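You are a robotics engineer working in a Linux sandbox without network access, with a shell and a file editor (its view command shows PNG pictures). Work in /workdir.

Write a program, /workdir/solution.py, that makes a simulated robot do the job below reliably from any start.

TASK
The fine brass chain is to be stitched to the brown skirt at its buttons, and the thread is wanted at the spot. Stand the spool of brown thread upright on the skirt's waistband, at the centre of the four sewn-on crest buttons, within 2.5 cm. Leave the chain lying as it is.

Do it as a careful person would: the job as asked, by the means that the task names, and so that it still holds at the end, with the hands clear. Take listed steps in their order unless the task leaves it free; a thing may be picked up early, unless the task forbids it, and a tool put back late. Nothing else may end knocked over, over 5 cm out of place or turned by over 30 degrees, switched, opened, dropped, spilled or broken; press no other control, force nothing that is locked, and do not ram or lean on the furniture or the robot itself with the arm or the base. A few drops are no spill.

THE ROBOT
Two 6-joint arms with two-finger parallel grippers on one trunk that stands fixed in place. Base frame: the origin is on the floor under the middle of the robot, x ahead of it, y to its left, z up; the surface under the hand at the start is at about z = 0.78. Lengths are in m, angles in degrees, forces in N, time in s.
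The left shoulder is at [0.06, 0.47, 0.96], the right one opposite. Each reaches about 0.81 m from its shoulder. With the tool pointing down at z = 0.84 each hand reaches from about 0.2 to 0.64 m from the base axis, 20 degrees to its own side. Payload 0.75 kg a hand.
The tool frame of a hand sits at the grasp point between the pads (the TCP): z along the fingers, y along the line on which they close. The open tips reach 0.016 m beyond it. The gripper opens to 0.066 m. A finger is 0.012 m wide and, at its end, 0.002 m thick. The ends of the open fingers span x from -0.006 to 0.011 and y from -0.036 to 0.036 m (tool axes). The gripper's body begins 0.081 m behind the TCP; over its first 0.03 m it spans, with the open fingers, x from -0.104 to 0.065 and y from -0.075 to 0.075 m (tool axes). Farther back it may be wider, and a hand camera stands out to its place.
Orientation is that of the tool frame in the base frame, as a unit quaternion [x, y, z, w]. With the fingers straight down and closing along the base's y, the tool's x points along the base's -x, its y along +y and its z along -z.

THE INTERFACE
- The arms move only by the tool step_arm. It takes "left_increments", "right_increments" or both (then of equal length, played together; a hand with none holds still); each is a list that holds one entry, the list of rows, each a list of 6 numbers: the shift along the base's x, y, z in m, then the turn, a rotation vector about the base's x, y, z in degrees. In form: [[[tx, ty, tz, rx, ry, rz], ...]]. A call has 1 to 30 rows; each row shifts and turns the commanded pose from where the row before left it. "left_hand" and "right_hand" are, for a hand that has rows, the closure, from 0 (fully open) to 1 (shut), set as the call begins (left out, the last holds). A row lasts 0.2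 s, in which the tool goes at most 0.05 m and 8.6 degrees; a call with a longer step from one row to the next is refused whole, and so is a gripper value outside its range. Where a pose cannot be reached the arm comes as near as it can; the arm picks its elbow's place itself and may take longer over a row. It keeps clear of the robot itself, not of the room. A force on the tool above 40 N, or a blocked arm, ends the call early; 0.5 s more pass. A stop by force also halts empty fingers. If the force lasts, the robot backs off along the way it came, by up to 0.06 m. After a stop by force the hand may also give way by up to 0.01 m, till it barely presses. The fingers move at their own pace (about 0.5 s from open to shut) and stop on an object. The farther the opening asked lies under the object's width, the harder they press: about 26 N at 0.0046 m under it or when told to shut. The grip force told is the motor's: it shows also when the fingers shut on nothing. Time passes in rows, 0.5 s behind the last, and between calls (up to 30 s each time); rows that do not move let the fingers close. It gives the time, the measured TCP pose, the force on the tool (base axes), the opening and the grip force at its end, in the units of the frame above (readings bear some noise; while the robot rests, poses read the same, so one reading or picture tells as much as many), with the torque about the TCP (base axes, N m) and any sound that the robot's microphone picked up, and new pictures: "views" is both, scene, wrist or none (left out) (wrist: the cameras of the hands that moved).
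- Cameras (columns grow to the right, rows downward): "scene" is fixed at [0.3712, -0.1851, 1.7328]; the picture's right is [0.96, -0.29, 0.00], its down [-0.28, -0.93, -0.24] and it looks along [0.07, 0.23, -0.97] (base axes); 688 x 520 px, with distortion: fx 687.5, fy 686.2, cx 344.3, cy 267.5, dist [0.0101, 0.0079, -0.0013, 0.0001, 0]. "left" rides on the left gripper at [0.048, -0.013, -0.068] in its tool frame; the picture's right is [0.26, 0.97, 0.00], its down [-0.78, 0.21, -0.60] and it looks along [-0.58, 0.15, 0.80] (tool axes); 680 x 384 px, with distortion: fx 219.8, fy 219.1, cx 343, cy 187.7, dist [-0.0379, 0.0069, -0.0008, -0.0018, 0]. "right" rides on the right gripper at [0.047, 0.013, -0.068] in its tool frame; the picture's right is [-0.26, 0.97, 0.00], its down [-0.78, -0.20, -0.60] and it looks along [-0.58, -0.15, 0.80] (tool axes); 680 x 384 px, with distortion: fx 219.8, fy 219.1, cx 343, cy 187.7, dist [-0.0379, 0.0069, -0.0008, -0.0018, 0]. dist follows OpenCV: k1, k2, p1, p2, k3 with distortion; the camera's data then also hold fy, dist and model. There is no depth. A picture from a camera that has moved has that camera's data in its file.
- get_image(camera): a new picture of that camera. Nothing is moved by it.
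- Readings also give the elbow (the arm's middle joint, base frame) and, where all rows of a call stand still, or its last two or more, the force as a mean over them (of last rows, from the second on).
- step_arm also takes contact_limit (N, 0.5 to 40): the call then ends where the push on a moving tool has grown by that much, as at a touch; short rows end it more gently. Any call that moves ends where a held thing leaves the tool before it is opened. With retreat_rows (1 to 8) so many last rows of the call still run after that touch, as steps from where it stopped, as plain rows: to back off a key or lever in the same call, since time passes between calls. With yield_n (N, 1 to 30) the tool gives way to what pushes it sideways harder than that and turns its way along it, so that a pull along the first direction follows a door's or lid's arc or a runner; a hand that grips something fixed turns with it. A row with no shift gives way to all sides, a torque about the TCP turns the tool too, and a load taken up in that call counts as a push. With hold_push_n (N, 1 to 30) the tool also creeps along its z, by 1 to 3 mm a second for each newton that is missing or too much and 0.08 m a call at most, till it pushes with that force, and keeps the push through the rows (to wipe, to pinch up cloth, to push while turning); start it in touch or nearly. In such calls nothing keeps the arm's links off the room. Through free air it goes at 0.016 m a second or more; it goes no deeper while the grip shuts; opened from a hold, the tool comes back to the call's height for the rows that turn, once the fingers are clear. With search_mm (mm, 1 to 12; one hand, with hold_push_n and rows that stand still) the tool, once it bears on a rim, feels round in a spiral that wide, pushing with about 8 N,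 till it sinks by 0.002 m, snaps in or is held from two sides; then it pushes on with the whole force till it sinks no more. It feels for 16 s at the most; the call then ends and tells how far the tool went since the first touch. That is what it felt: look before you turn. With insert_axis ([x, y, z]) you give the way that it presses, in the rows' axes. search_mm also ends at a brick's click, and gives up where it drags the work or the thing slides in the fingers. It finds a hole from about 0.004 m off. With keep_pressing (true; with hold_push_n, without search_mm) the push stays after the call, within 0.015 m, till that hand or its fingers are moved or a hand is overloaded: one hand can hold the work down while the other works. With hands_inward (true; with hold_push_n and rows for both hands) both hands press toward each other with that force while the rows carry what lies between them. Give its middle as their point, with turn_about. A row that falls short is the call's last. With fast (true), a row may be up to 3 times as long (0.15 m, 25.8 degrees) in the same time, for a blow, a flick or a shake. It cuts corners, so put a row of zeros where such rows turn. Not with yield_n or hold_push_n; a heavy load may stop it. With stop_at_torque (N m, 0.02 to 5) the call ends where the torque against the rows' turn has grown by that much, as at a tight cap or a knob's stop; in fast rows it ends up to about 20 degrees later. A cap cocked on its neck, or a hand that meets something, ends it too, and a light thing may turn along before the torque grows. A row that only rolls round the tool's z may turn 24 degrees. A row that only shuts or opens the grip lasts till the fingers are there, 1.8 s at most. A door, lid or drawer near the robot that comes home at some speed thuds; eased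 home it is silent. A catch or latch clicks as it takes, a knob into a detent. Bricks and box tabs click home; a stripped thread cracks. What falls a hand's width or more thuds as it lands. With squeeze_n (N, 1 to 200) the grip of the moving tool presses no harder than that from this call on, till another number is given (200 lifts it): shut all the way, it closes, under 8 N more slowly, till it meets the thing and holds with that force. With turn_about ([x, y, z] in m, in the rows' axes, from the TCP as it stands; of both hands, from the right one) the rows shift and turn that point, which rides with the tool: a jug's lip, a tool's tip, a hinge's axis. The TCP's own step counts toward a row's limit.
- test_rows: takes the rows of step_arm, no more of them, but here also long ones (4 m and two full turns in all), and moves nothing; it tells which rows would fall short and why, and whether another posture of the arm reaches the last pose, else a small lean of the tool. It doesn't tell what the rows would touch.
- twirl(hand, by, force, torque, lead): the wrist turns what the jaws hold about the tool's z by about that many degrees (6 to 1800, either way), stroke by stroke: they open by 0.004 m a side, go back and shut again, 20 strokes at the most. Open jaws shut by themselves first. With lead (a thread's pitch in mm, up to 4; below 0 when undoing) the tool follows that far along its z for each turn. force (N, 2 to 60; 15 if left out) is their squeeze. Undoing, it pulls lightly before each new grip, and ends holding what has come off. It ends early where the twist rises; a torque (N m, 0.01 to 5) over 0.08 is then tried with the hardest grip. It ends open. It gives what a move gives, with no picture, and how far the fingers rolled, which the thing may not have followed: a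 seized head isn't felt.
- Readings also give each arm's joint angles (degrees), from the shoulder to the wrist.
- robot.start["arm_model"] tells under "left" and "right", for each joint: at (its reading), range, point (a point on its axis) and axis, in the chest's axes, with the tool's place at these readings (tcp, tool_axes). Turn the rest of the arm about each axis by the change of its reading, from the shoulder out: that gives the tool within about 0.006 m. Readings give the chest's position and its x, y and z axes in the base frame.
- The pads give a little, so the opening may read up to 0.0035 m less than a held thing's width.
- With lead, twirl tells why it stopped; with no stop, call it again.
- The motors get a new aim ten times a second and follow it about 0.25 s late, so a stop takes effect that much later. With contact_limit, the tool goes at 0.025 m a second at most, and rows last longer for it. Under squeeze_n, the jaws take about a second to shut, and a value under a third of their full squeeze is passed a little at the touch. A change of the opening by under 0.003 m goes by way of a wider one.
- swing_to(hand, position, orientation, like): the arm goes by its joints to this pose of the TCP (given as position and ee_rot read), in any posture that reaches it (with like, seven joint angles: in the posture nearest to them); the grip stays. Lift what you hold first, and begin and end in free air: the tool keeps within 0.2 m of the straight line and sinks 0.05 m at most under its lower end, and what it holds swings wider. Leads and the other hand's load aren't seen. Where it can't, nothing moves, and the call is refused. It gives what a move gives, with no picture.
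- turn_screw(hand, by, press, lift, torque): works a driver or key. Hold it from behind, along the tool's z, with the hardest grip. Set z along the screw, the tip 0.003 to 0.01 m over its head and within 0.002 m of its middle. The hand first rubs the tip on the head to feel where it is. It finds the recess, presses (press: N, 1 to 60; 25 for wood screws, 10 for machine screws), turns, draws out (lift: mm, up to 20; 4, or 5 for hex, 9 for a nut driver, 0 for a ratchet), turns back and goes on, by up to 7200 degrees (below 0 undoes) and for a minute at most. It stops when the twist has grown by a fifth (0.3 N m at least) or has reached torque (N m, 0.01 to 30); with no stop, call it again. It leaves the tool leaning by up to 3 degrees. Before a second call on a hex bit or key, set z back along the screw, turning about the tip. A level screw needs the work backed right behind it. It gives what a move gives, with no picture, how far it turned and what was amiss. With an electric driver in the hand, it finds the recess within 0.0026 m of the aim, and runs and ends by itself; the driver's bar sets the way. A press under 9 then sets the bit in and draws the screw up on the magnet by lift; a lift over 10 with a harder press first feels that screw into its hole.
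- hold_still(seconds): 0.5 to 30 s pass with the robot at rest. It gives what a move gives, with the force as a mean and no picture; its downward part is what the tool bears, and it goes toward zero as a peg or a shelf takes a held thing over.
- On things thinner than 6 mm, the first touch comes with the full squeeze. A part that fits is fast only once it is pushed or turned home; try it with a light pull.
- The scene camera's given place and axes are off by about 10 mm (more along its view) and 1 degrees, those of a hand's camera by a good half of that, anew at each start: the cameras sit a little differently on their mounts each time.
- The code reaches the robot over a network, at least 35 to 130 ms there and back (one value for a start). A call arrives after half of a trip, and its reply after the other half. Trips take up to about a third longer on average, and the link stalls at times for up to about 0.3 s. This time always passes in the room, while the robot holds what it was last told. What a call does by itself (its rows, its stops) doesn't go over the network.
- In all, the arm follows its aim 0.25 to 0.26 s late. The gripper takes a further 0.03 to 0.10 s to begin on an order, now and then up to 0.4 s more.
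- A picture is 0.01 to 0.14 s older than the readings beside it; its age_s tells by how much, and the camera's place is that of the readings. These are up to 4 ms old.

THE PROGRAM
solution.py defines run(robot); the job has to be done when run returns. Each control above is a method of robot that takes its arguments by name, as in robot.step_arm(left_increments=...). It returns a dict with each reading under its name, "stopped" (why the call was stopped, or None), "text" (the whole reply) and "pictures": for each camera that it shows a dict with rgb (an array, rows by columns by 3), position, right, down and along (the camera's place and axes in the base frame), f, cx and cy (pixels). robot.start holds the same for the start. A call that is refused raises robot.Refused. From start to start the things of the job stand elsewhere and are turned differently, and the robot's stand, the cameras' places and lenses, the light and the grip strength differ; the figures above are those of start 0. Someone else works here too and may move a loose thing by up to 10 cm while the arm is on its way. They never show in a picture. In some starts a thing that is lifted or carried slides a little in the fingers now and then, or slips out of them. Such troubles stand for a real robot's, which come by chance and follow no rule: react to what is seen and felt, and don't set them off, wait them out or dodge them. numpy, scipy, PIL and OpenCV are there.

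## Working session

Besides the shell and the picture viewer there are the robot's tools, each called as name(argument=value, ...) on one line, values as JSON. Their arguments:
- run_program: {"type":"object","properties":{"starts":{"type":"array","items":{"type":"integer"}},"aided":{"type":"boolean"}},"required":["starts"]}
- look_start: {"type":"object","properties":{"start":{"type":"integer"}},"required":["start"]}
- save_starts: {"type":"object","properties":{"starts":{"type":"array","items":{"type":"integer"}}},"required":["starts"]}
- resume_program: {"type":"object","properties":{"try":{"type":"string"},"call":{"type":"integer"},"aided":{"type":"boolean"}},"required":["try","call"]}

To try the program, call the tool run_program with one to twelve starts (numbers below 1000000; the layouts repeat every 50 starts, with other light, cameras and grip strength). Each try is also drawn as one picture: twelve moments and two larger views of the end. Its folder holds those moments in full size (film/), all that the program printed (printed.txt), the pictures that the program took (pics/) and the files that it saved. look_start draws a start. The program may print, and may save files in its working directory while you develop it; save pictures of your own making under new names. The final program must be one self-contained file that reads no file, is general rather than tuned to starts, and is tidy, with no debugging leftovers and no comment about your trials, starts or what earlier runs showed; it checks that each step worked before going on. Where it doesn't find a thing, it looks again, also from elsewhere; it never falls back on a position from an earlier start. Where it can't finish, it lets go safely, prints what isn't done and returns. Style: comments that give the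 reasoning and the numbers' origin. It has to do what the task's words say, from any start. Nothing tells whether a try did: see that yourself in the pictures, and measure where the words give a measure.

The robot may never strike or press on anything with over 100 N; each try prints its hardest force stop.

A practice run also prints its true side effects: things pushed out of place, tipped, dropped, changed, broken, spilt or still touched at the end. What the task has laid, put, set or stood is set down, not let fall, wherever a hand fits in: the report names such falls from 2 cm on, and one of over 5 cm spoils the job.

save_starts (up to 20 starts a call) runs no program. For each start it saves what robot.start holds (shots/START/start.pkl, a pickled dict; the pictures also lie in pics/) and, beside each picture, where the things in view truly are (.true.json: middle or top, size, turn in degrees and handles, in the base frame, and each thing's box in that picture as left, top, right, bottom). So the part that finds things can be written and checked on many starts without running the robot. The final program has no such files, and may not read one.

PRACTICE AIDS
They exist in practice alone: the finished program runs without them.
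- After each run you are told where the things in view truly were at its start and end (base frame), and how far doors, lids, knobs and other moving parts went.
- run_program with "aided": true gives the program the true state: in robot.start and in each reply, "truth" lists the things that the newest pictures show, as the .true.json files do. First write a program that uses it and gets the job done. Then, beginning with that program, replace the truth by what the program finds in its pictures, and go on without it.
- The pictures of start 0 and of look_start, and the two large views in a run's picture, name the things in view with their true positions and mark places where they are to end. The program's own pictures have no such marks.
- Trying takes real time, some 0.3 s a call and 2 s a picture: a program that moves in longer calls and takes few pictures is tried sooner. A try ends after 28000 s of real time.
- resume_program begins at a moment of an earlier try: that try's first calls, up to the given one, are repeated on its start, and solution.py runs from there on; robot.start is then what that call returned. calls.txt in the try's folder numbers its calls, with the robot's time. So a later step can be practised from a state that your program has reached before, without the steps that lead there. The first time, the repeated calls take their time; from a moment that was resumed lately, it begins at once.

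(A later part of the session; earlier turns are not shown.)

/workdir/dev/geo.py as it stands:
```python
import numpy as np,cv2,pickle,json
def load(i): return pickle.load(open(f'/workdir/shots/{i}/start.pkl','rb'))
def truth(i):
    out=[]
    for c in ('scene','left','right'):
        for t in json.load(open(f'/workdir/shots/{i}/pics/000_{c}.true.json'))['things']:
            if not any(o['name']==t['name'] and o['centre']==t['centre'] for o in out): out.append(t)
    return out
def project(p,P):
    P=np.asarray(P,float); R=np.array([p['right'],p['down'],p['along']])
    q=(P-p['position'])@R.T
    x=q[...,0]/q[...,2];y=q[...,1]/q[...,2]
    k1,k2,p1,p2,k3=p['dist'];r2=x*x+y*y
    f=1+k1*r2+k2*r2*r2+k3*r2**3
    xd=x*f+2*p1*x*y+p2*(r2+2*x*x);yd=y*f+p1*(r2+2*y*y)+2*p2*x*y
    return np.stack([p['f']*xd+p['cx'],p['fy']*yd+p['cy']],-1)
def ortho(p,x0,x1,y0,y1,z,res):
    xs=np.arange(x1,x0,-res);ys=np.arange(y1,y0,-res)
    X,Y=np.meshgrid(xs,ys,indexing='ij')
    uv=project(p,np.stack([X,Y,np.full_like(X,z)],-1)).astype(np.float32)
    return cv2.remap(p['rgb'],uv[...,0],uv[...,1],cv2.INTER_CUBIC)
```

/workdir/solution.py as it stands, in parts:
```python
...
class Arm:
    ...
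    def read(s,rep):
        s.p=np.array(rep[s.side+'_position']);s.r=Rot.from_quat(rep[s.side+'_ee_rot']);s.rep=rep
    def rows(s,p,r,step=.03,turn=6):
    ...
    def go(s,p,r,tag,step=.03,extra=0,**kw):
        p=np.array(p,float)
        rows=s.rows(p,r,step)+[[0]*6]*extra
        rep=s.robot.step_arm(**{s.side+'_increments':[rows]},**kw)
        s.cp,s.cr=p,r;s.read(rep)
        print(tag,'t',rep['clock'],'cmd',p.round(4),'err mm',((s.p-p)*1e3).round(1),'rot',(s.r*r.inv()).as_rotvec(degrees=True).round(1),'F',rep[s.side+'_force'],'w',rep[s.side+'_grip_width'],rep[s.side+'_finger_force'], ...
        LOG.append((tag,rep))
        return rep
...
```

View /workdir/dev/z.png

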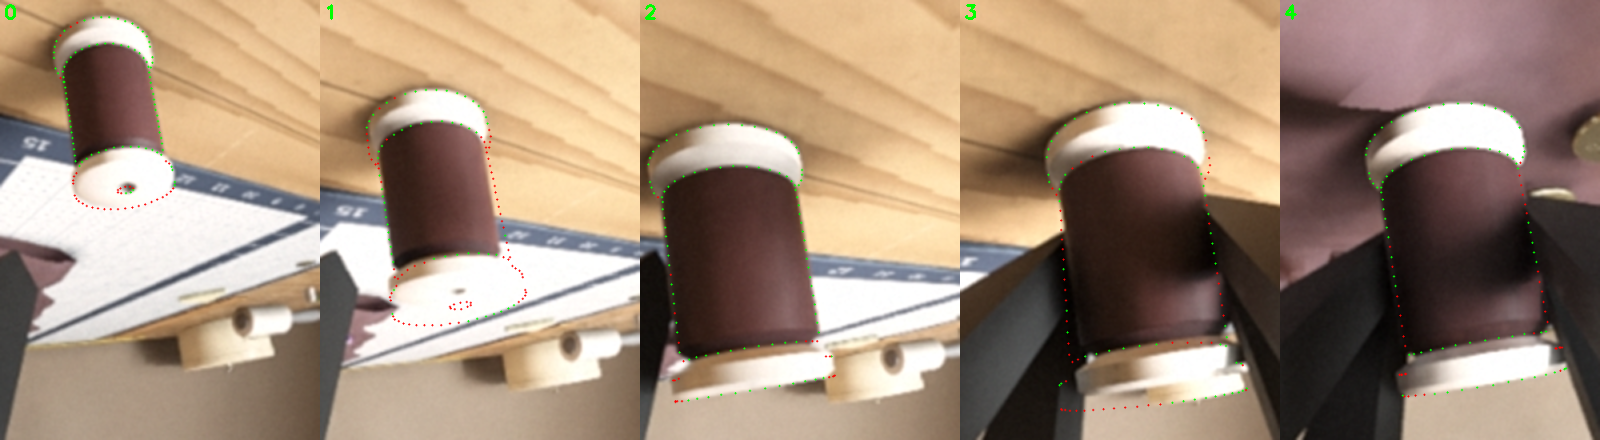

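```bash
cd /workdir/dev; cat > vis.py <<'E'
import itertools

import cv2
import numpy as np
from scipy.ndimage import map_coordinates, maximum_filter
from scipy.optimize import least_squares
from scipy.spatial.transform import Rotation as Rot

UP = np.array([0.0, 0.0, 1.0])
TABLE_Z = 0.78
BAND_Z = 0.784

FLANGE_R, FLANGE_IN, HALF = 0.014, 0.0178, 0.0213
THREAD_R, THREAD_HALF, HOLE_R = 0.0123, 0.0148, 0.0024
BUTTON_R, BUTTON_Z = 0.0105, 0.788


def unit(v):
    v = np.asarray(v, float)
    return v / np.linalg.norm(v, axis=-1, keepdims=True)


def grid(*ranges):
    return np.stack(np.meshgrid(*ranges, indexing="ij"), -1).reshape(-1, len(ranges))


def span(half, step):
    n = int(round(half / step))
    return np.arange(-n, n + 1) * step


def sample(image, px):
    return map_coordinates(image, [px[..., 1], px[..., 0]], order=1, mode="nearest")


class View:
    def __init__(self, picture, offset=np.zeros(3)):
        self.rgb = np.asarray(picture["rgb"], np.float32)
        self.axes = Rot.from_matrix([picture[k] for k in ("right", "down", "along")]).as_matrix()
        self.origin = np.array(picture["position"], float) + offset
        self.focal = np.array([picture["f"], picture.get("fy", picture["f"])])
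        self.middle = np.array([picture["cx"], picture["cy"]])
        self.dist = np.array(picture.get("dist", np.zeros(5)), float)
        smooth = cv2.GaussianBlur(self.rgb, (0, 0), 0.6)
        self.white = np.sqrt(smooth[..., 1:].mean(2) / 255)
        r, g, b = np.log(smooth + 8).transpose(2, 0, 1)
        self.red = r - g
        self.brass = g - (r + b) / 2

    def project(self, points):
        q = (np.asarray(points, float) - self.origin) @ self.axes.T
        depth = np.maximum(q[..., 2], 1e-4)
        x, y = np.clip(q[..., 0] / depth, -3, 3), np.clip(q[..., 1] / depth, -3, 3)
        k1, k2, p1, p2, k3 = self.dist
        r2 = x * x + y * y
        radial = 1 + r2 * (k1 + r2 * (k2 + r2 * k3))
        return np.stack([x * radial + 2 * p1 * x * y + p2 * (r2 + 2 * x * x),
                         y * radial + p1 * (r2 + 2 * y * y) + 2 * p2 * x * y], -1) * self.focal + self.middle

    def rays(self, px):
        flat = ((px - self.middle) / self.focal).reshape(-1, 1, 2)
        xy = cv2.undistortPoints(flat, np.eye(3), self.dist).reshape(px.shape)
        return unit(np.concatenate([xy, np.ones(px.shape[:-1] + (1,))], -1) @ self.axes)

    def shows(self, px, margin=4):
        return np.all((px > margin) & (px < np.array(self.rgb.shape[1::-1]) - 1 - margin), -1)

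    def scale(self, point):
        return self.focal[0] / max((point - self.origin) @ self.axes[2], 0.02)

    def normals(self, points, tangents):
        d = unit(self.project(points + 1e-4 * tangents) - self.project(points))
        return np.stack([d[:, 1], -d[:, 0]], 1)


def find_edges(image, px, normals, reach):
    steps = span(reach + 1, 0.5)
    profile = sample(image, px[:, None] + steps[None, :, None] * normals[:, None])
    rise, steps = profile[:, 4:] - profile[:, :-4], steps[2:-2]
    k = np.argmax(rise * np.exp(-0.5 * (steps / (1.2 * reach)) ** 2), 1).clip(1, len(steps) - 2)
    a, b, c = (rise[np.arange(len(px)), k + j] for j in (-1, 0, 1))
    fraction = np.clip(0.5 * (a - c) / np.minimum(a - 2 * b + c, -1e-6), -1, 1)
    return steps[k] + 0.5 * fraction, b


# ---- fingers
def finger_outline(opening):
    t = np.linspace(0.1, 0.9, 8)[:, None]
    points, tangents = [], []
    for side in (-1, 1):
        y = opening / 2
        corners = np.array([[0.0134, y + 0.0106, -0.004], [0.0093, y + 0.002, 0.016], [0.0093, y, 0.016],
                            [-0.0003, y, 0.016], [-0.0042, y, -0.004]]) * [1, side, 1]
        for a, b in (corners[:2], corners[2:4], corners[3:]):
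            points.append(a + (b - a) * t)
            tangents.append(np.tile(-side * unit(b - a), (len(t), 1)))
    return np.concatenate(points), np.concatenate(tangents)


def camera_offset(view, tcp, rot, opening):
    points, tangents = finger_outline(opening)
    points, tangents = tcp + rot.apply(points), rot.apply(tangents)
    normals = view.normals(points, tangents)
    offsets = grid(span(0.018, 0.001), span(0.016, 0.001), span(0.02, 0.002))
    px = view.project(points - rot.apply(offsets)[:, None])
    beside, on = sample(view.white, px + 3 * normals), sample(view.white, px - 3 * normals)
    offset = offsets[np.argmax((np.minimum(beside - on, 0.2) - 0.5 * on).mean(1))]
    for reach in (5, 3, 2):
        px = view.project(points - rot.apply(offset))
        shift, rise = find_edges(view.white, px, normals, reach)
        weight = np.clip(rise / 0.1, 0, 1)
        offset = least_squares(
            lambda o: (((view.project(points - rot.apply(o)) - px) * normals).sum(1) - shift) * weight,
            offset, loss="soft_l1", f_scale=0.5, x_scale=1e-3).x
    return offset, np.mean((abs(shift) < 1.5) & (rise > 0.04))


# ---- spool
GROUND, FLANGE, THREAD, HOLE = range(4)
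LIGHTNESS = np.array([1, 2, 0, 0])


def spool_axes(view, centre, axis):
    side = unit(np.cross(view.origin - centre, axis) + 1e-9)
    return np.array([side, np.cross(axis, side), axis])


def parts_seen(view, centre, axis, px):
    axes = spool_axes(view, centre, axis)
    eye, rays = axes @ (view.origin - centre), view.rays(px) @ axes.T + 1e-12
    a, b = (rays[:, :2] ** 2).sum(1), rays[:, :2] @ eye[:2]
    first = np.full(len(px), np.inf)
    for radius, low, high in ((THREAD_R, -HALF, HALF), (FLANGE_R, FLANGE_IN, HALF), (FLANGE_R, -HALF, -FLANGE_IN)):
        square = b * b - a * (eye[:2] @ eye[:2] - radius ** 2)
        root = np.sqrt(np.maximum(square, 0))
        ends = (np.array([[low], [high]]) - eye[2]) / rays[:, 2]
        enter, leave = np.maximum((-b - root) / a, ends.min(0)), np.minimum((-b + root) / a, ends.max(0))
        first = np.where((square > 0) & (enter < leave), np.minimum(first, enter), first)
    missed = np.isinf(first)
    hit = eye + rays * np.where(missed, 0, first)[:, None]
    return np.select([missed, abs(hit[:, 2]) < THREAD_HALF, np.hypot(hit[:, 0], hit[:, 1]) < HOLE_R],
                     [GROUND, THREAD, HOLE], FLANGE)


def spool_outline(view, centre, axis):
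    axes = spool_axes(view, centre, axis)
    points, tangents = [], []
    for radius, z, count in ((FLANGE_R, HALF, 36), (FLANGE_R, FLANGE_IN, 36),
                             (THREAD_R, THREAD_HALF, 36), (HOLE_R, HALF, 12)):
        a = (np.arange(count) + 0.5) * 2 * np.pi / count
        for end in (-z, z):
            points.append(np.stack([radius * np.cos(a), radius * np.sin(a), np.full(count, end)], 1))
            tangents.append(np.stack([-np.sin(a), np.cos(a), np.zeros(count)], 1))
    off_axis = axes[1] @ (view.origin - centre)
    if off_axis > THREAD_R:
        a, count = np.arcsin(THREAD_R / off_axis), max(2, int(14 * unit(view.origin - centre) @ axes[1]))
        for side in (-1, 1):
            points.append(grid([side * THREAD_R * np.cos(a)], [THREAD_R * np.sin(a)],
                               np.linspace(-THREAD_HALF, THREAD_HALF, count + 2)[1:-1]))
            tangents.append(np.tile(UP, (count, 1)))
    points = np.concatenate(points) @ axes
    px, normals = view.project(centre + points), view.normals(centre + points, np.concatenate(tangents) @ axes)
    probes = px + np.array([-1.0, -0.1, 0.1, 1.0])[:, None, None] * normals
    light = LIGHTNESS[parts_seen(view, centre, axis, probes.reshape(-1, 2))].reshape(4, -1)
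    keep = (light[0] == light[1]) & (light[1] != light[2]) & (light[2] == light[3])
    return points[keep], px[keep], (normals * np.sign(light[2] - light[1])[:, None])[keep]


def outline_scores(view, centres, axis):
    scores = np.full(len(centres), -1.0)
    at, away = view.project(centres), np.linalg.norm(centres - view.origin, axis=1)
    cells = np.floor(np.c_[unit(centres - view.origin) / 0.15, np.log(away) / 0.3]).astype(int) @ 64 ** np.arange(4)
    shown = view.shows(at)
    for cell in np.unique(cells[shown]):
        group = np.flatnonzero(shown & (cells == cell))
        middle = centres[group].mean(0)
        _, px, normals = spool_outline(view, middle, axis)
        if len(px) < 12:
            continue
        zoom = np.linalg.norm(middle - view.origin) / away[group]
        px = at[group, None] + zoom[:, None, None] * (px - view.project(middle))
        width = max(1.2, 0.0018 * view.scale(middle)) * normals
        light, dark = (cv2.remap(view.white, (px + w).astype(np.float32), None, cv2.INTER_LINEAR,
                                 borderMode=cv2.BORDER_REPLICATE) for w in (width, -width))
        scores[group] = np.clip(light - dark, -0.15, 0.2).mean(1) / 0.2
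    return scores


def fit_spool(view, centre, axis, tilt_sd, range_sd):
    centre0, axis0, sight = centre, axis, unit(centre - view.origin)
    wide = max(2.0, 0.0022 * view.scale(centre))
    for reach in (wide, wide, (wide + 2) / 2, 2.0, None):
        points, px, normals = spool_outline(view, centre, axis)
        shown = view.shows(px)
        if shown.sum() < max(12, 0.7 * len(px)):
            return None
        points, px, normals = points[shown], px[shown], normals[shown]
        shift, rise = find_edges(view.white, px, normals, reach or 2.0)
        if reach is None:
            break
        weight, across = np.clip(rise / 0.08, 0, 1), spool_axes(view, centre, axis)[:2]

        def misfit(x):
            turn, moved = Rot.from_rotvec(x[3:] @ across), centre + x[:3]
            edges = (((view.project(moved + turn.apply(points)) - px) * normals).sum(1) - shift) * weight
            edges = np.sign(edges) * np.sqrt(np.log1p((3 * edges / reach) ** 2)) * reach / 3
            return np.r_[edges, 2 * (turn.apply(axis) - axis0) / tilt_sd, 2 * (moved - centre0) @ sight / range_sd]

        x = least_squares(misfit, np.zeros(5), x_scale=[1e-3] * 3 + [0.05] * 2, max_nfev=15).x
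        centre, axis = centre + x[:3], Rot.from_rotvec(x[3:] @ across).apply(axis)
    good = (abs(shift) < 1) & (rise > 0.04)
    # colours
    low, high = px.min(0), px.max(0)
    inner = grid(np.linspace(low[0], high[0], 40), np.linspace(low[1], high[1], 40))
    part = parts_seen(view, centre, axis, inner)
    white, red = sample(view.white, inner), sample(view.red, inner)
    flange, thread = part == FLANGE, part == THREAD
    out = dict(centre=centre, axis=axis, match=good.mean(), px=px, good=good, nthread=thread.sum() / max(1, (part != GROUND).sum()))
    out["fw"] = np.median(white[flange]); out["fr"] = np.median(red[flange])
    out["tw"] = np.median(white[thread]) if thread.any() else np.nan
    out["tr"] = np.median(red[thread]) if thread.any() else np.nan
    out["hw"] = np.min(white[part == HOLE]) if (part == HOLE).any() else np.nan
    return out


def spool_candidates(view, centres, axes, tilt_sd, range_sd, count=6):
    scores = np.array([outline_scores(view, centres, axis) for axis in axes])
    which, scores = scores.argmax(0), scores.max(0)
    out = []
    for _ in range(count):
        k = np.argmax(scores)
        if scores[k] < 0.1:
            break
        fit = fit_spool(view, centres[k], axes[which[k]], tilt_sd, range_sd)
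        if fit:
            fit["score"] = scores[k]
            out.append(fit)
        scores[np.linalg.norm(centres - centres[k], axis=1) < 0.008] = -1
    return out


# ---- buttons
def button_candidates(view, low, high, z=BUTTON_Z, count=14):
    xs, ys = np.arange(low[0], high[0], 0.001), np.arange(low[1], high[1], 0.001)
    plane = grid(xs, ys, [z])
    px = view.project(plane)
    brass = sample(view.brass, px).reshape(len(xs), len(ys))
    shown = view.shows(px).reshape(brass.shape)
    offsets = grid(span(20, 1), span(20, 1)).reshape(41, 41, 2)
    radius, angle = np.linalg.norm(offsets, axis=2), np.arctan2(offsets[..., 1], offsets[..., 0])
    sector = np.floor((angle + np.pi) / (np.pi / 4)).astype(int) % 8

    def mean_over(mask):
        return cv2.filter2D(brass, -1, (mask / mask.sum()).astype(np.float32))

    steps = np.sort([mean_over((radius > 3) & (radius < 9.5) & (sector == k))
                     - mean_over((radius > 12) & (radius < 16) & (sector == k)) for k in range(8)], 0)
    score = np.where(shown, steps[:6].mean(0), -1)
    peaks = np.flatnonzero((score == maximum_filter(score, 17)) & (score > 0.03))
    peaks = peaks[np.argsort(-score.flat[peaks])[:count]]
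    return plane[peaks], score.flat[peaks]
E
cat > t1.py <<'E'
from vis import *
from geo import load,truth
import time
for i in range(30):
    s=load(i);T=truth(i);v=View(s['pictures']['scene']);t0=time.time()
    sp=np.array([t for t in T if t['name']=='thread spool'][0]['centre'])
    C=spool_candidates(v,grid(np.arange(.2,.8,.002),np.arange(-.5,.5,.002),[.8013]),[UP],.02,.003,count=10)
    f=lambda c:' '.join(f"{k}={c[k]:.2f}" for k in('score','match','nthread','fw','fr','tw','tr','hw'))
    good=[c for c in C if np.linalg.norm(c['centre']-sp)<.05];bad=[c for c in C if np.linalg.norm(c['centre']-sp)>=.05]
    print(i,f'{time.time()-t0:.1f}s',((good[0]['centre']-sp)*1e3).round()[:2] if good else None,f(good[0]) if good else '','| bad',f(max(bad,key=lambda c:c['match']))[:21] if bad else '',end=' | ')
    P,S=button_candidates(v,(.4,-.5),(.95,.4))
    g=np.array([t for t in T if t['name']=='gathered skirt'][0]['centre'])+[-.101,-.002,0]
    n=np.linalg.norm(P-g,axis=1)<.085
    print(S[n].round(2),S[~n][:1].round(2),((P[n][:4].mean(0)-g)*1e3).round()[:2])
E
python t1.py
```

```text
0 0.6s [-27.  12.] score=0.59 match=0.91 nthread=0.21 fw=0.99 fr=0.00 tw=0.51 tr=0.24 hw=0.52 | bad score=0.29 match=0.39 | [0.18 0.17 0.17 0.13 0.05] [0.09] [-24.  12.]
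1 0.6s [ 2. -1.] score=0.69 match=0.84 nthread=0.13 fw=0.97 fr=0.02 tw=0.49 tr=0.23 hw=0.38 | bad score=0.35 match=0.48 | [0.17 0.17 0.17 0.13 0.04] [0.1] [ 1. -1.]
2 0.6s [-4. 25.] score=0.71 match=0.82 nthread=0.26 fw=0.97 fr=0.01 tw=0.43 tr=0.29 hw=0.66 | bad score=0.35 match=0.42 | [0.15 0.14 0.14 0.1  0.06] [0.09] [-3. 20.]
3 0.6s [-34.   1.] score=0.70 match=0.80 nthread=0.30 fw=0.95 fr=-0.00 tw=0.40 tr=0.18 hw=0.72 | bad score=0.37 match=0.61 | [0.14 0.13 0.13 0.09 0.05] [0.09] [-32.  -2.]
4 0.6s [-8. -2.] score=0.56 match=0.80 nthread=0.22 fw=0.92 fr=0.03 tw=0.35 tr=0.31 hw=0.36 | bad score=0.30 match=0.36 | [0.19 0.19 0.19 0.15 0.04] [0.11] [-7. -7.]
5 0.6s [ 6. -7.] score=0.55 match=0.79 nthread=0.24 fw=0.96 fr=0.02 tw=0.40 tr=0.26 hw=0.62 | bad score=0.45 match=0.39 | [0.13 0.13 0.12 0.08 0.05] [0.09] [  6. -12.]
6 0.6s [10. -1.] score=0.76 match=0.80 nthread=0.22 fw=0.89 fr=0.03 tw=0.37 tr=0.28 hw=0.53 | bad score=0.51 match=0.58 | [0.15 0.14 0.14 0.1  0.05] [0.1] [7. 4.]
7 0.6s [ 4. -7.] score=0.57 match=0.76 nthread=0.09 fw=0.96 fr=0.01 tw=0.47 tr=0.19 hw=0.41 | bad score=0.34 match=0.49 | [0.17 0.16 0.16 0.13] [0.1] [ 1. -9.]
8 0.6s [-15.  -1.] score=0.62 match=0.81 nthread=0.20 fw=0.94 fr=0.04 tw=0.46 tr=0.31 hw=0.44 | bad score=0.32 match=0.41 | [0.17 0.17 0.16 0.13] [0.1] [-11.  -4.]
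9 0.6s [-16.  11.] score=0.60 match=0.80 nthread=0.29 fw=0.95 fr=0.01 tw=0.40 tr=0.23 hw=0.69 | bad score=0.38 match=0.52 | [0.14 0.13 0.13 0.1  0.04] [0.09] [-7. 11.]
10 0.5s [-11. -18.] score=0.67 match=0.80 nthread=0.26 fw=0.91 fr=0.04 tw=0.28 tr=0.39 hw=0.25 | bad score=0.32 match=0.44 | [0.18 0.17 0.17 0.13 0.06] [0.1] [-17. -16.]
11 0.6s [-17.  13.] score=0.76 match=0.82 nthread=0.29 fw=0.92 fr=0.04 tw=0.30 tr=0.43 hw=0.48 | bad score=0.37 match=0.50 | [0.13 0.12 0.12 0.08 0.05] [0.08] [-7.  7.]
12 0.5s [-17.   2.] score=0.51 match=0.72 nthread=0.15 fw=0.94 fr=-0.01 tw=0.38 tr=0.19 hw=0.23 | bad score=0.38 match=0.43 | [0.17 0.17 0.17 0.13 0.05] [0.11] [-19.  -1.]
13 0.6s [-7.  7.] score=0.69 match=0.78 nthread=0.27 fw=0.92 fr=0.06 tw=0.33 tr=0.39 hw=0.46 | bad score=0.40 match=0.51 | [0.15 0.15 0.15 0.11 0.06] [0.09] [-9.  7.]
14 0.6s [ 7. 13.] score=0.67 match=0.80 nthread=0.27 fw=0.87 fr=0.08 tw=0.30 tr=0.40 hw=0.44 | bad score=0.38 match=0.58 | [0.15 0.15 0.15 0.11 0.05] [0.09] [ 6. 10.]
15 0.6s [22.  2.] score=0.72 match=0.83 nthread=0.29 fw=0.86 fr=0.07 tw=0.29 tr=0.38 hw=0.45 | bad score=0.35 match=0.39 | [0.17 0.17 0.17 0.13 0.06] [0.1] [17.  3.]
16 0.6s [-17.   9.] score=1.00 match=1.00 nthread=0.00 fw=0.97 fr=0.01 tw=nan tr=nan hw=0.33 | bad score=0.31 match=0.45 | [0.17 0.17 0.17 0.12 0.09 0.04] [0.09] [-17.  11.]
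17 0.6s [-2. 14.] score=0.63 match=0.81 nthread=0.14 fw=0.91 fr=0.05 tw=0.47 tr=0.21 hw=0.53 | bad score=0.37 match=0.40 | [0.14 0.14 0.14 0.1  0.04] [0.09] [-4.  9.]
18 0.6s [16. -6.] score=0.69 match=0.88 nthread=0.25 fw=0.92 fr=0.02 tw=0.35 tr=0.33 hw=0.46 | bad score=0.38 match=0.47 | [0.16 0.16 0.15 0.11 0.05] [0.1] [19. -5.]
19 0.5s [ -7. -11.] score=0.64 match=0.82 nthread=0.11 fw=0.87 fr=0.04 tw=0.49 tr=0.20 hw=0.44 | bad score=0.30 match=0.39 | [0.18 0.18 0.17 0.14 0.05] [0.1] [-13.  -8.]
20 0.6s [4. 1.] score=0.68 match=0.89 nthread=0.17 fw=0.95 fr=0.01 tw=0.49 tr=0.28 hw=0.41 | bad score=0.34 match=0.34 | [0.17 0.16 0.16 0.12 0.05] [0.1] [ 3. -3.]
21 0.6s [-18.  11.] score=0.61 match=0.83 nthread=0.21 fw=0.89 fr=0.03 tw=0.38 tr=0.24 hw=0.38 | bad score=0.50 match=0.52 | [0.16 0.16 0.16 0.12 0.05] [0.09] [-16.  13.]
22 0.5s [12.  2.] score=0.74 match=0.87 nthread=0.29 fw=0.92 fr=0.06 tw=0.31 tr=0.45 hw=0.45 | bad score=0.26 match=0.43 | [0.16 0.15 0.15 0.11 0.06 0.04] [0.09] [11.  2.]
23 0.6s [-3. -3.] score=0.57 match=0.76 nthread=0.07 fw=0.95 fr=0.01 tw=0.56 tr=0.13 hw=0.40 | bad score=0.31 match=0.39 | [0.16 0.15 0.15 0.12 0.05] [0.1] [-4. -5.]
24 0.6s [  0. -11.] score=0.47 match=0.77 nthread=0.17 fw=0.99 fr=0.00 tw=0.45 tr=0.24 hw=0.43 | bad score=0.34 match=0.41 | [0.17 0.16 0.16 0.12 0.05 0.04] [0.1] [  3. -18.]
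25 0.6s [-7. 14.] score=0.64 match=0.86 nthread=0.08 fw=0.93 fr=0.02 tw=0.55 tr=0.18 hw=0.26 | bad score=0.28 match=0.41 | [0.18 0.18 0.17 0.13 0.05] [0.1] [-5. 12.]
26 0.6s [-12.  -7.] score=0.54 match=0.83 nthread=0.15 fw=0.97 fr=0.01 tw=0.44 tr=0.26 hw=0.33 | bad score=0.34 match=0.39 | [0.16 0.16 0.15 0.12 0.05] [0.09] [-9. -7.]
27 0.5s [ -5. -10.] score=0.56 match=0.86 nthread=0.23 fw=0.97 fr=0.01 tw=0.40 tr=0.31 hw=0.35 | bad score=0.35 match=0.44 | [0.17 0.17 0.17 0.13 0.04] [0.09] [ -2. -15.]
28 0.6s [-14. -11.] score=0.66 match=0.77 nthread=0.27 fw=0.90 fr=0.08 tw=0.39 tr=0.37 hw=0.67 | bad score=0.30 match=0.44 | [0.14 0.14 0.14 0.1  0.05 0.04] [0.09] [-13.  -2.]
29 0.6s [ 0. -0.] score=0.50 match=0.77 nthread=0.25 fw=0.96 fr=0.02 tw=0.42 tr=0.28 hw=0.60 | bad score=0.39 match=0.46 | [0.15 0.15 0.15 0.11 0.05] [0.09] [-2. -2.]
```

```bash
cd /workdir/dev; cat > act.py <<'E'


# ---- arms
SHOULDER = {"left": np.array([0.06, 0.47, 0.96]), "right": np.array([0.06, -0.47, 0.96])}
SIDE = {"left": 1, "right": -1}
UPPER_ARM, FOREARM, HAND = 0.306, 0.300, 0.200
GRIP_POINT = np.array([0.0045, 0.0, 0.003])


class Trouble(Exception):
    pass


def leaning(heading, lean):
    return Rot.from_euler("ZY", [heading, 180 - lean], degrees=True)


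def bearing(v):
    return np.degrees(np.arctan2(v[1], v[0]))


def posture(side, tcp, rot):
    along = rot.apply(UP)
    to_wrist = tcp - HAND * along - SHOULDER[side]
    reach = np.linalg.norm(to_wrist)
    line = to_wrist / reach
    foot = min((reach ** 2 + UPPER_ARM ** 2 - FOREARM ** 2) / (2 * reach), UPPER_ARM)
    elbow = foot * line + np.sqrt(UPPER_ARM ** 2 - foot ** 2) * unit(UP - line[2] * line)
    return reach, np.degrees(np.arccos(np.clip(unit(to_wrist - elbow) @ along, -1, 1)))


def hand_heading(side, point, lean):
    straight = bearing(point - SHOULDER[side])
    for turn in (25, 20, 15, 10, 5, 0):
        heading = straight - SIDE[side] * turn
        if posture(side, point, leaning(heading, lean))[0] < 0.56:
            break
    return heading


class Arm:
    def __init__(self, robot, side):
        self.robot, self.side = robot, side
        self.offset = np.zeros(3)
        self.read(robot.start)
        self.aim, self.aim_rot = self.tcp, self.rot

    def read(self, reply):
        self.reply = reply
        self.tcp = np.array(reply[self.side + "_position"])
        self.rot = Rot.from_quat(reply[self.side + "_ee_rot"])
        self.opening = reply[self.side + "_grip_width"]

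    def step(self, rows, closure=None, **options):
        if closure is not None:
            options[self.side + "_hand"] = float(closure)
        self.read(self.robot.step_arm(**{self.side + "_increments": [np.asarray(rows, float).tolist()]}, **options))
        if self.reply["stopped"] or "out of reach" in self.reply["text"]:
            self.aim, self.aim_rot = self.tcp, self.rot
            raise Trouble("the %s arm stopped short" % self.side)

    def move(self, aim, rot=None, speed=0.15, turn_speed=30, **options):
        rot = self.aim_rot if rot is None else rot
        whole = np.r_[aim - self.aim, (rot * self.aim_rot.inv()).as_rotvec(degrees=True)]
        count = int(np.ceil(max(0.2, np.linalg.norm(whole[:3]) / speed, np.linalg.norm(whole[3:]) / turn_speed) / 0.2))
        for done in range(0, count, 30):
            self.step([whole / count] * min(30, count - done), **options)
        self.aim, self.aim_rot = np.array(aim, float), rot

    def shift(self, by, **options):
        self.move(self.aim + by, **options)

    def grip(self, closure, **options):
        self.step(np.zeros((2, 6)), closure, **options)

    def view(self):
        reply = self.robot.get_image(camera=self.side)
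        return View(reply["pictures"][self.side], self.rot.apply(self.offset))

    def calibrate(self):
        self.offset = np.zeros(3)
        self.offset, match = camera_offset(self.view(), self.tcp, self.rot, self.opening)
        print("calib", self.offset.round(4), match)


def best_spool(view, centres, axes, tilt_sd, range_sd, count=6):
    fits = spool_candidates(view, centres, axes, tilt_sd, range_sd, count)
    return max(fits, key=lambda f: f["match"], default=None)


def spool_near(view, expected, axis, within, tilt_sd=0.1):
    axes = spool_axes(view, expected, axis)
    sight = unit(expected - view.origin)
    box = grid(span(within, 0.002), span(within, 0.002), span(within, 0.005))
    fit = best_spool(view, expected + box @ [axes[0], np.cross(sight, axes[0]), sight], [axis], tilt_sd, 0.02, 4)
    print("   fit", {k: np.round(v, 3) for k, v in fit.items() if k not in ("px", "good")} if fit else None)
    return fit


def run(robot):
    left, right = Arm(robot, "left"), Arm(robot, "right")
    right.calibrate()
    left.move(np.array([0.28, 0.33, 1.05]))
    scene = View(robot.start["pictures"]["scene"])
    S = best_spool(scene, grid(np.arange(.2, .8, .002), np.arange(-.5, .5, .002), [.8013]), [UP], .02, .003, 10)["centre"]
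    B = button_candidates(scene, (.4, -.5), (.95, .4))[0]
    B = B[np.linalg.norm(B - np.median(B[:3], 0), axis=1) < .12][:4]
    arm = right
    heading = hand_heading("right", S, 45)
    rot = leaning(heading, 45)
    ahead = np.array([np.cos(np.radians(heading)), np.sin(np.radians(heading)), 0])
    look = S - 0.09 * ahead + 0.07 * UP
    arm.move(np.r_[look[:2], 0.96], rot)
    arm.move(look)
    centre, axis = S, UP
    for back, within in ((0.04, 0.05), (0.0, 0.02), (0.0, 0.012), (0.0, 0.012), (0.0, 0.012)):
        fit = spool_near(arm.view(), centre, axis, within)
        centre, axis = fit["centre"], fit["axis"]
        miss = centre + 0.003 * axis - (arm.tcp + arm.rot.apply(GRIP_POINT + back * UP))
        print("miss", arm.rot.inv().apply(miss).round(4), "aim err", (arm.tcp - arm.aim).round(4))
        if np.linalg.norm(miss) < 0.003:
            break
        arm.shift(miss, speed=0.06)
    bias = centre - S
    arm.grip(1, squeeze_n=20)
    z0 = arm.tcp[2]
    print("width", arm.opening, arm.reply["right_finger_force"], "z0", z0, "bias", bias.round(3))
    arm.shift(0.05 * UP, speed=0.06)
    print("aim err", (arm.tcp - arm.aim).round(4))

    def held():
        view = arm.view()
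        f = spool_near(view, arm.tcp + arm.rot.apply(GRIP_POINT) - 0.003 * UP, UP, 0.012)
        print("   in hand", arm.rot.inv().apply(f["centre"] - arm.tcp).round(4), arm.rot.inv().apply(f["axis"]).round(3), "w", arm.opening, "aim err", (arm.tcp - arm.aim).round(4))
        return f
    held()
    goal = B.mean(0) + bias * [1, 1, 0]
    heading = hand_heading("right", goal + 0.02 * UP, 45)
    ahead = np.array([np.cos(np.radians(heading)), np.sin(np.radians(heading)), 0])
    arm.move(np.r_[(goal - 0.04 * ahead)[:2], arm.aim[2]], leaning(heading, 45), speed=0.1)
    held()
    arm.shift(0.04 * ahead, speed=0.06)
    held()
    arm.shift((z0 + 0.016 - arm.tcp[2]) * UP, speed=0.04)
    held()
    for k in range(12):
        before = arm.tcp[2]
        arm.shift(-0.003 * UP)
        print("down", round(arm.tcp[2] - z0, 4), round(before - arm.tcp[2], 4), (arm.tcp - arm.aim).round(4), arm.reply["right_force"])
        if arm.tcp[2] - arm.aim[2] > 0.016:
            break
    held()
    arm.shift(0.010 * UP)
    arm.grip(0.25)
    arm.shift(arm.rot.apply([0, 0, -0.07]) + 0.02 * UP, speed=0.05)
    arm.view()
    arm.move(np.array([0.35, -0.3, 1.0]), leaning(50, 45))
    robot.get_image(camera="scene")
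E
cat > rec.py <<'E'


# ---- practice recorder (not part of the final program)
import pickle as _pickle
_real_run = run
class _Rec:
    def __init__(s, r):
        s._r, s.start, s.Refused, s.log = r, r.start, r.Refused, [("start", {}, r.start)]
    def __getattr__(s, n):
        f = getattr(s._r, n)
        def g(**k):
            rep = f(**k); s.log.append((n, k, rep))
            if 'truth' in rep and n == 'get_image':
                print("      [%d] truth" % (len(s.log) - 1), [(t['centre'], t['tilt']) for t in rep['truth'] if t['name'] == 'thread spool'])
            if rep.get('stopped') or 'out of reach' in rep.get('text', ''):
                print("      [%d] STOP" % (len(s.log) - 1), rep.get('stopped'), [l for l in rep['text'].split('\n') if 'reach' in l])
            return rep
        return g
def run(robot):
    r = _Rec(robot)
    try:
        _real_run(r)
    finally:
        _pickle.dump(r.log, open("log.pkl", "wb"))
E
cat vis.py act.py rec.py > ../solution.py
```

```text
(no output)
```

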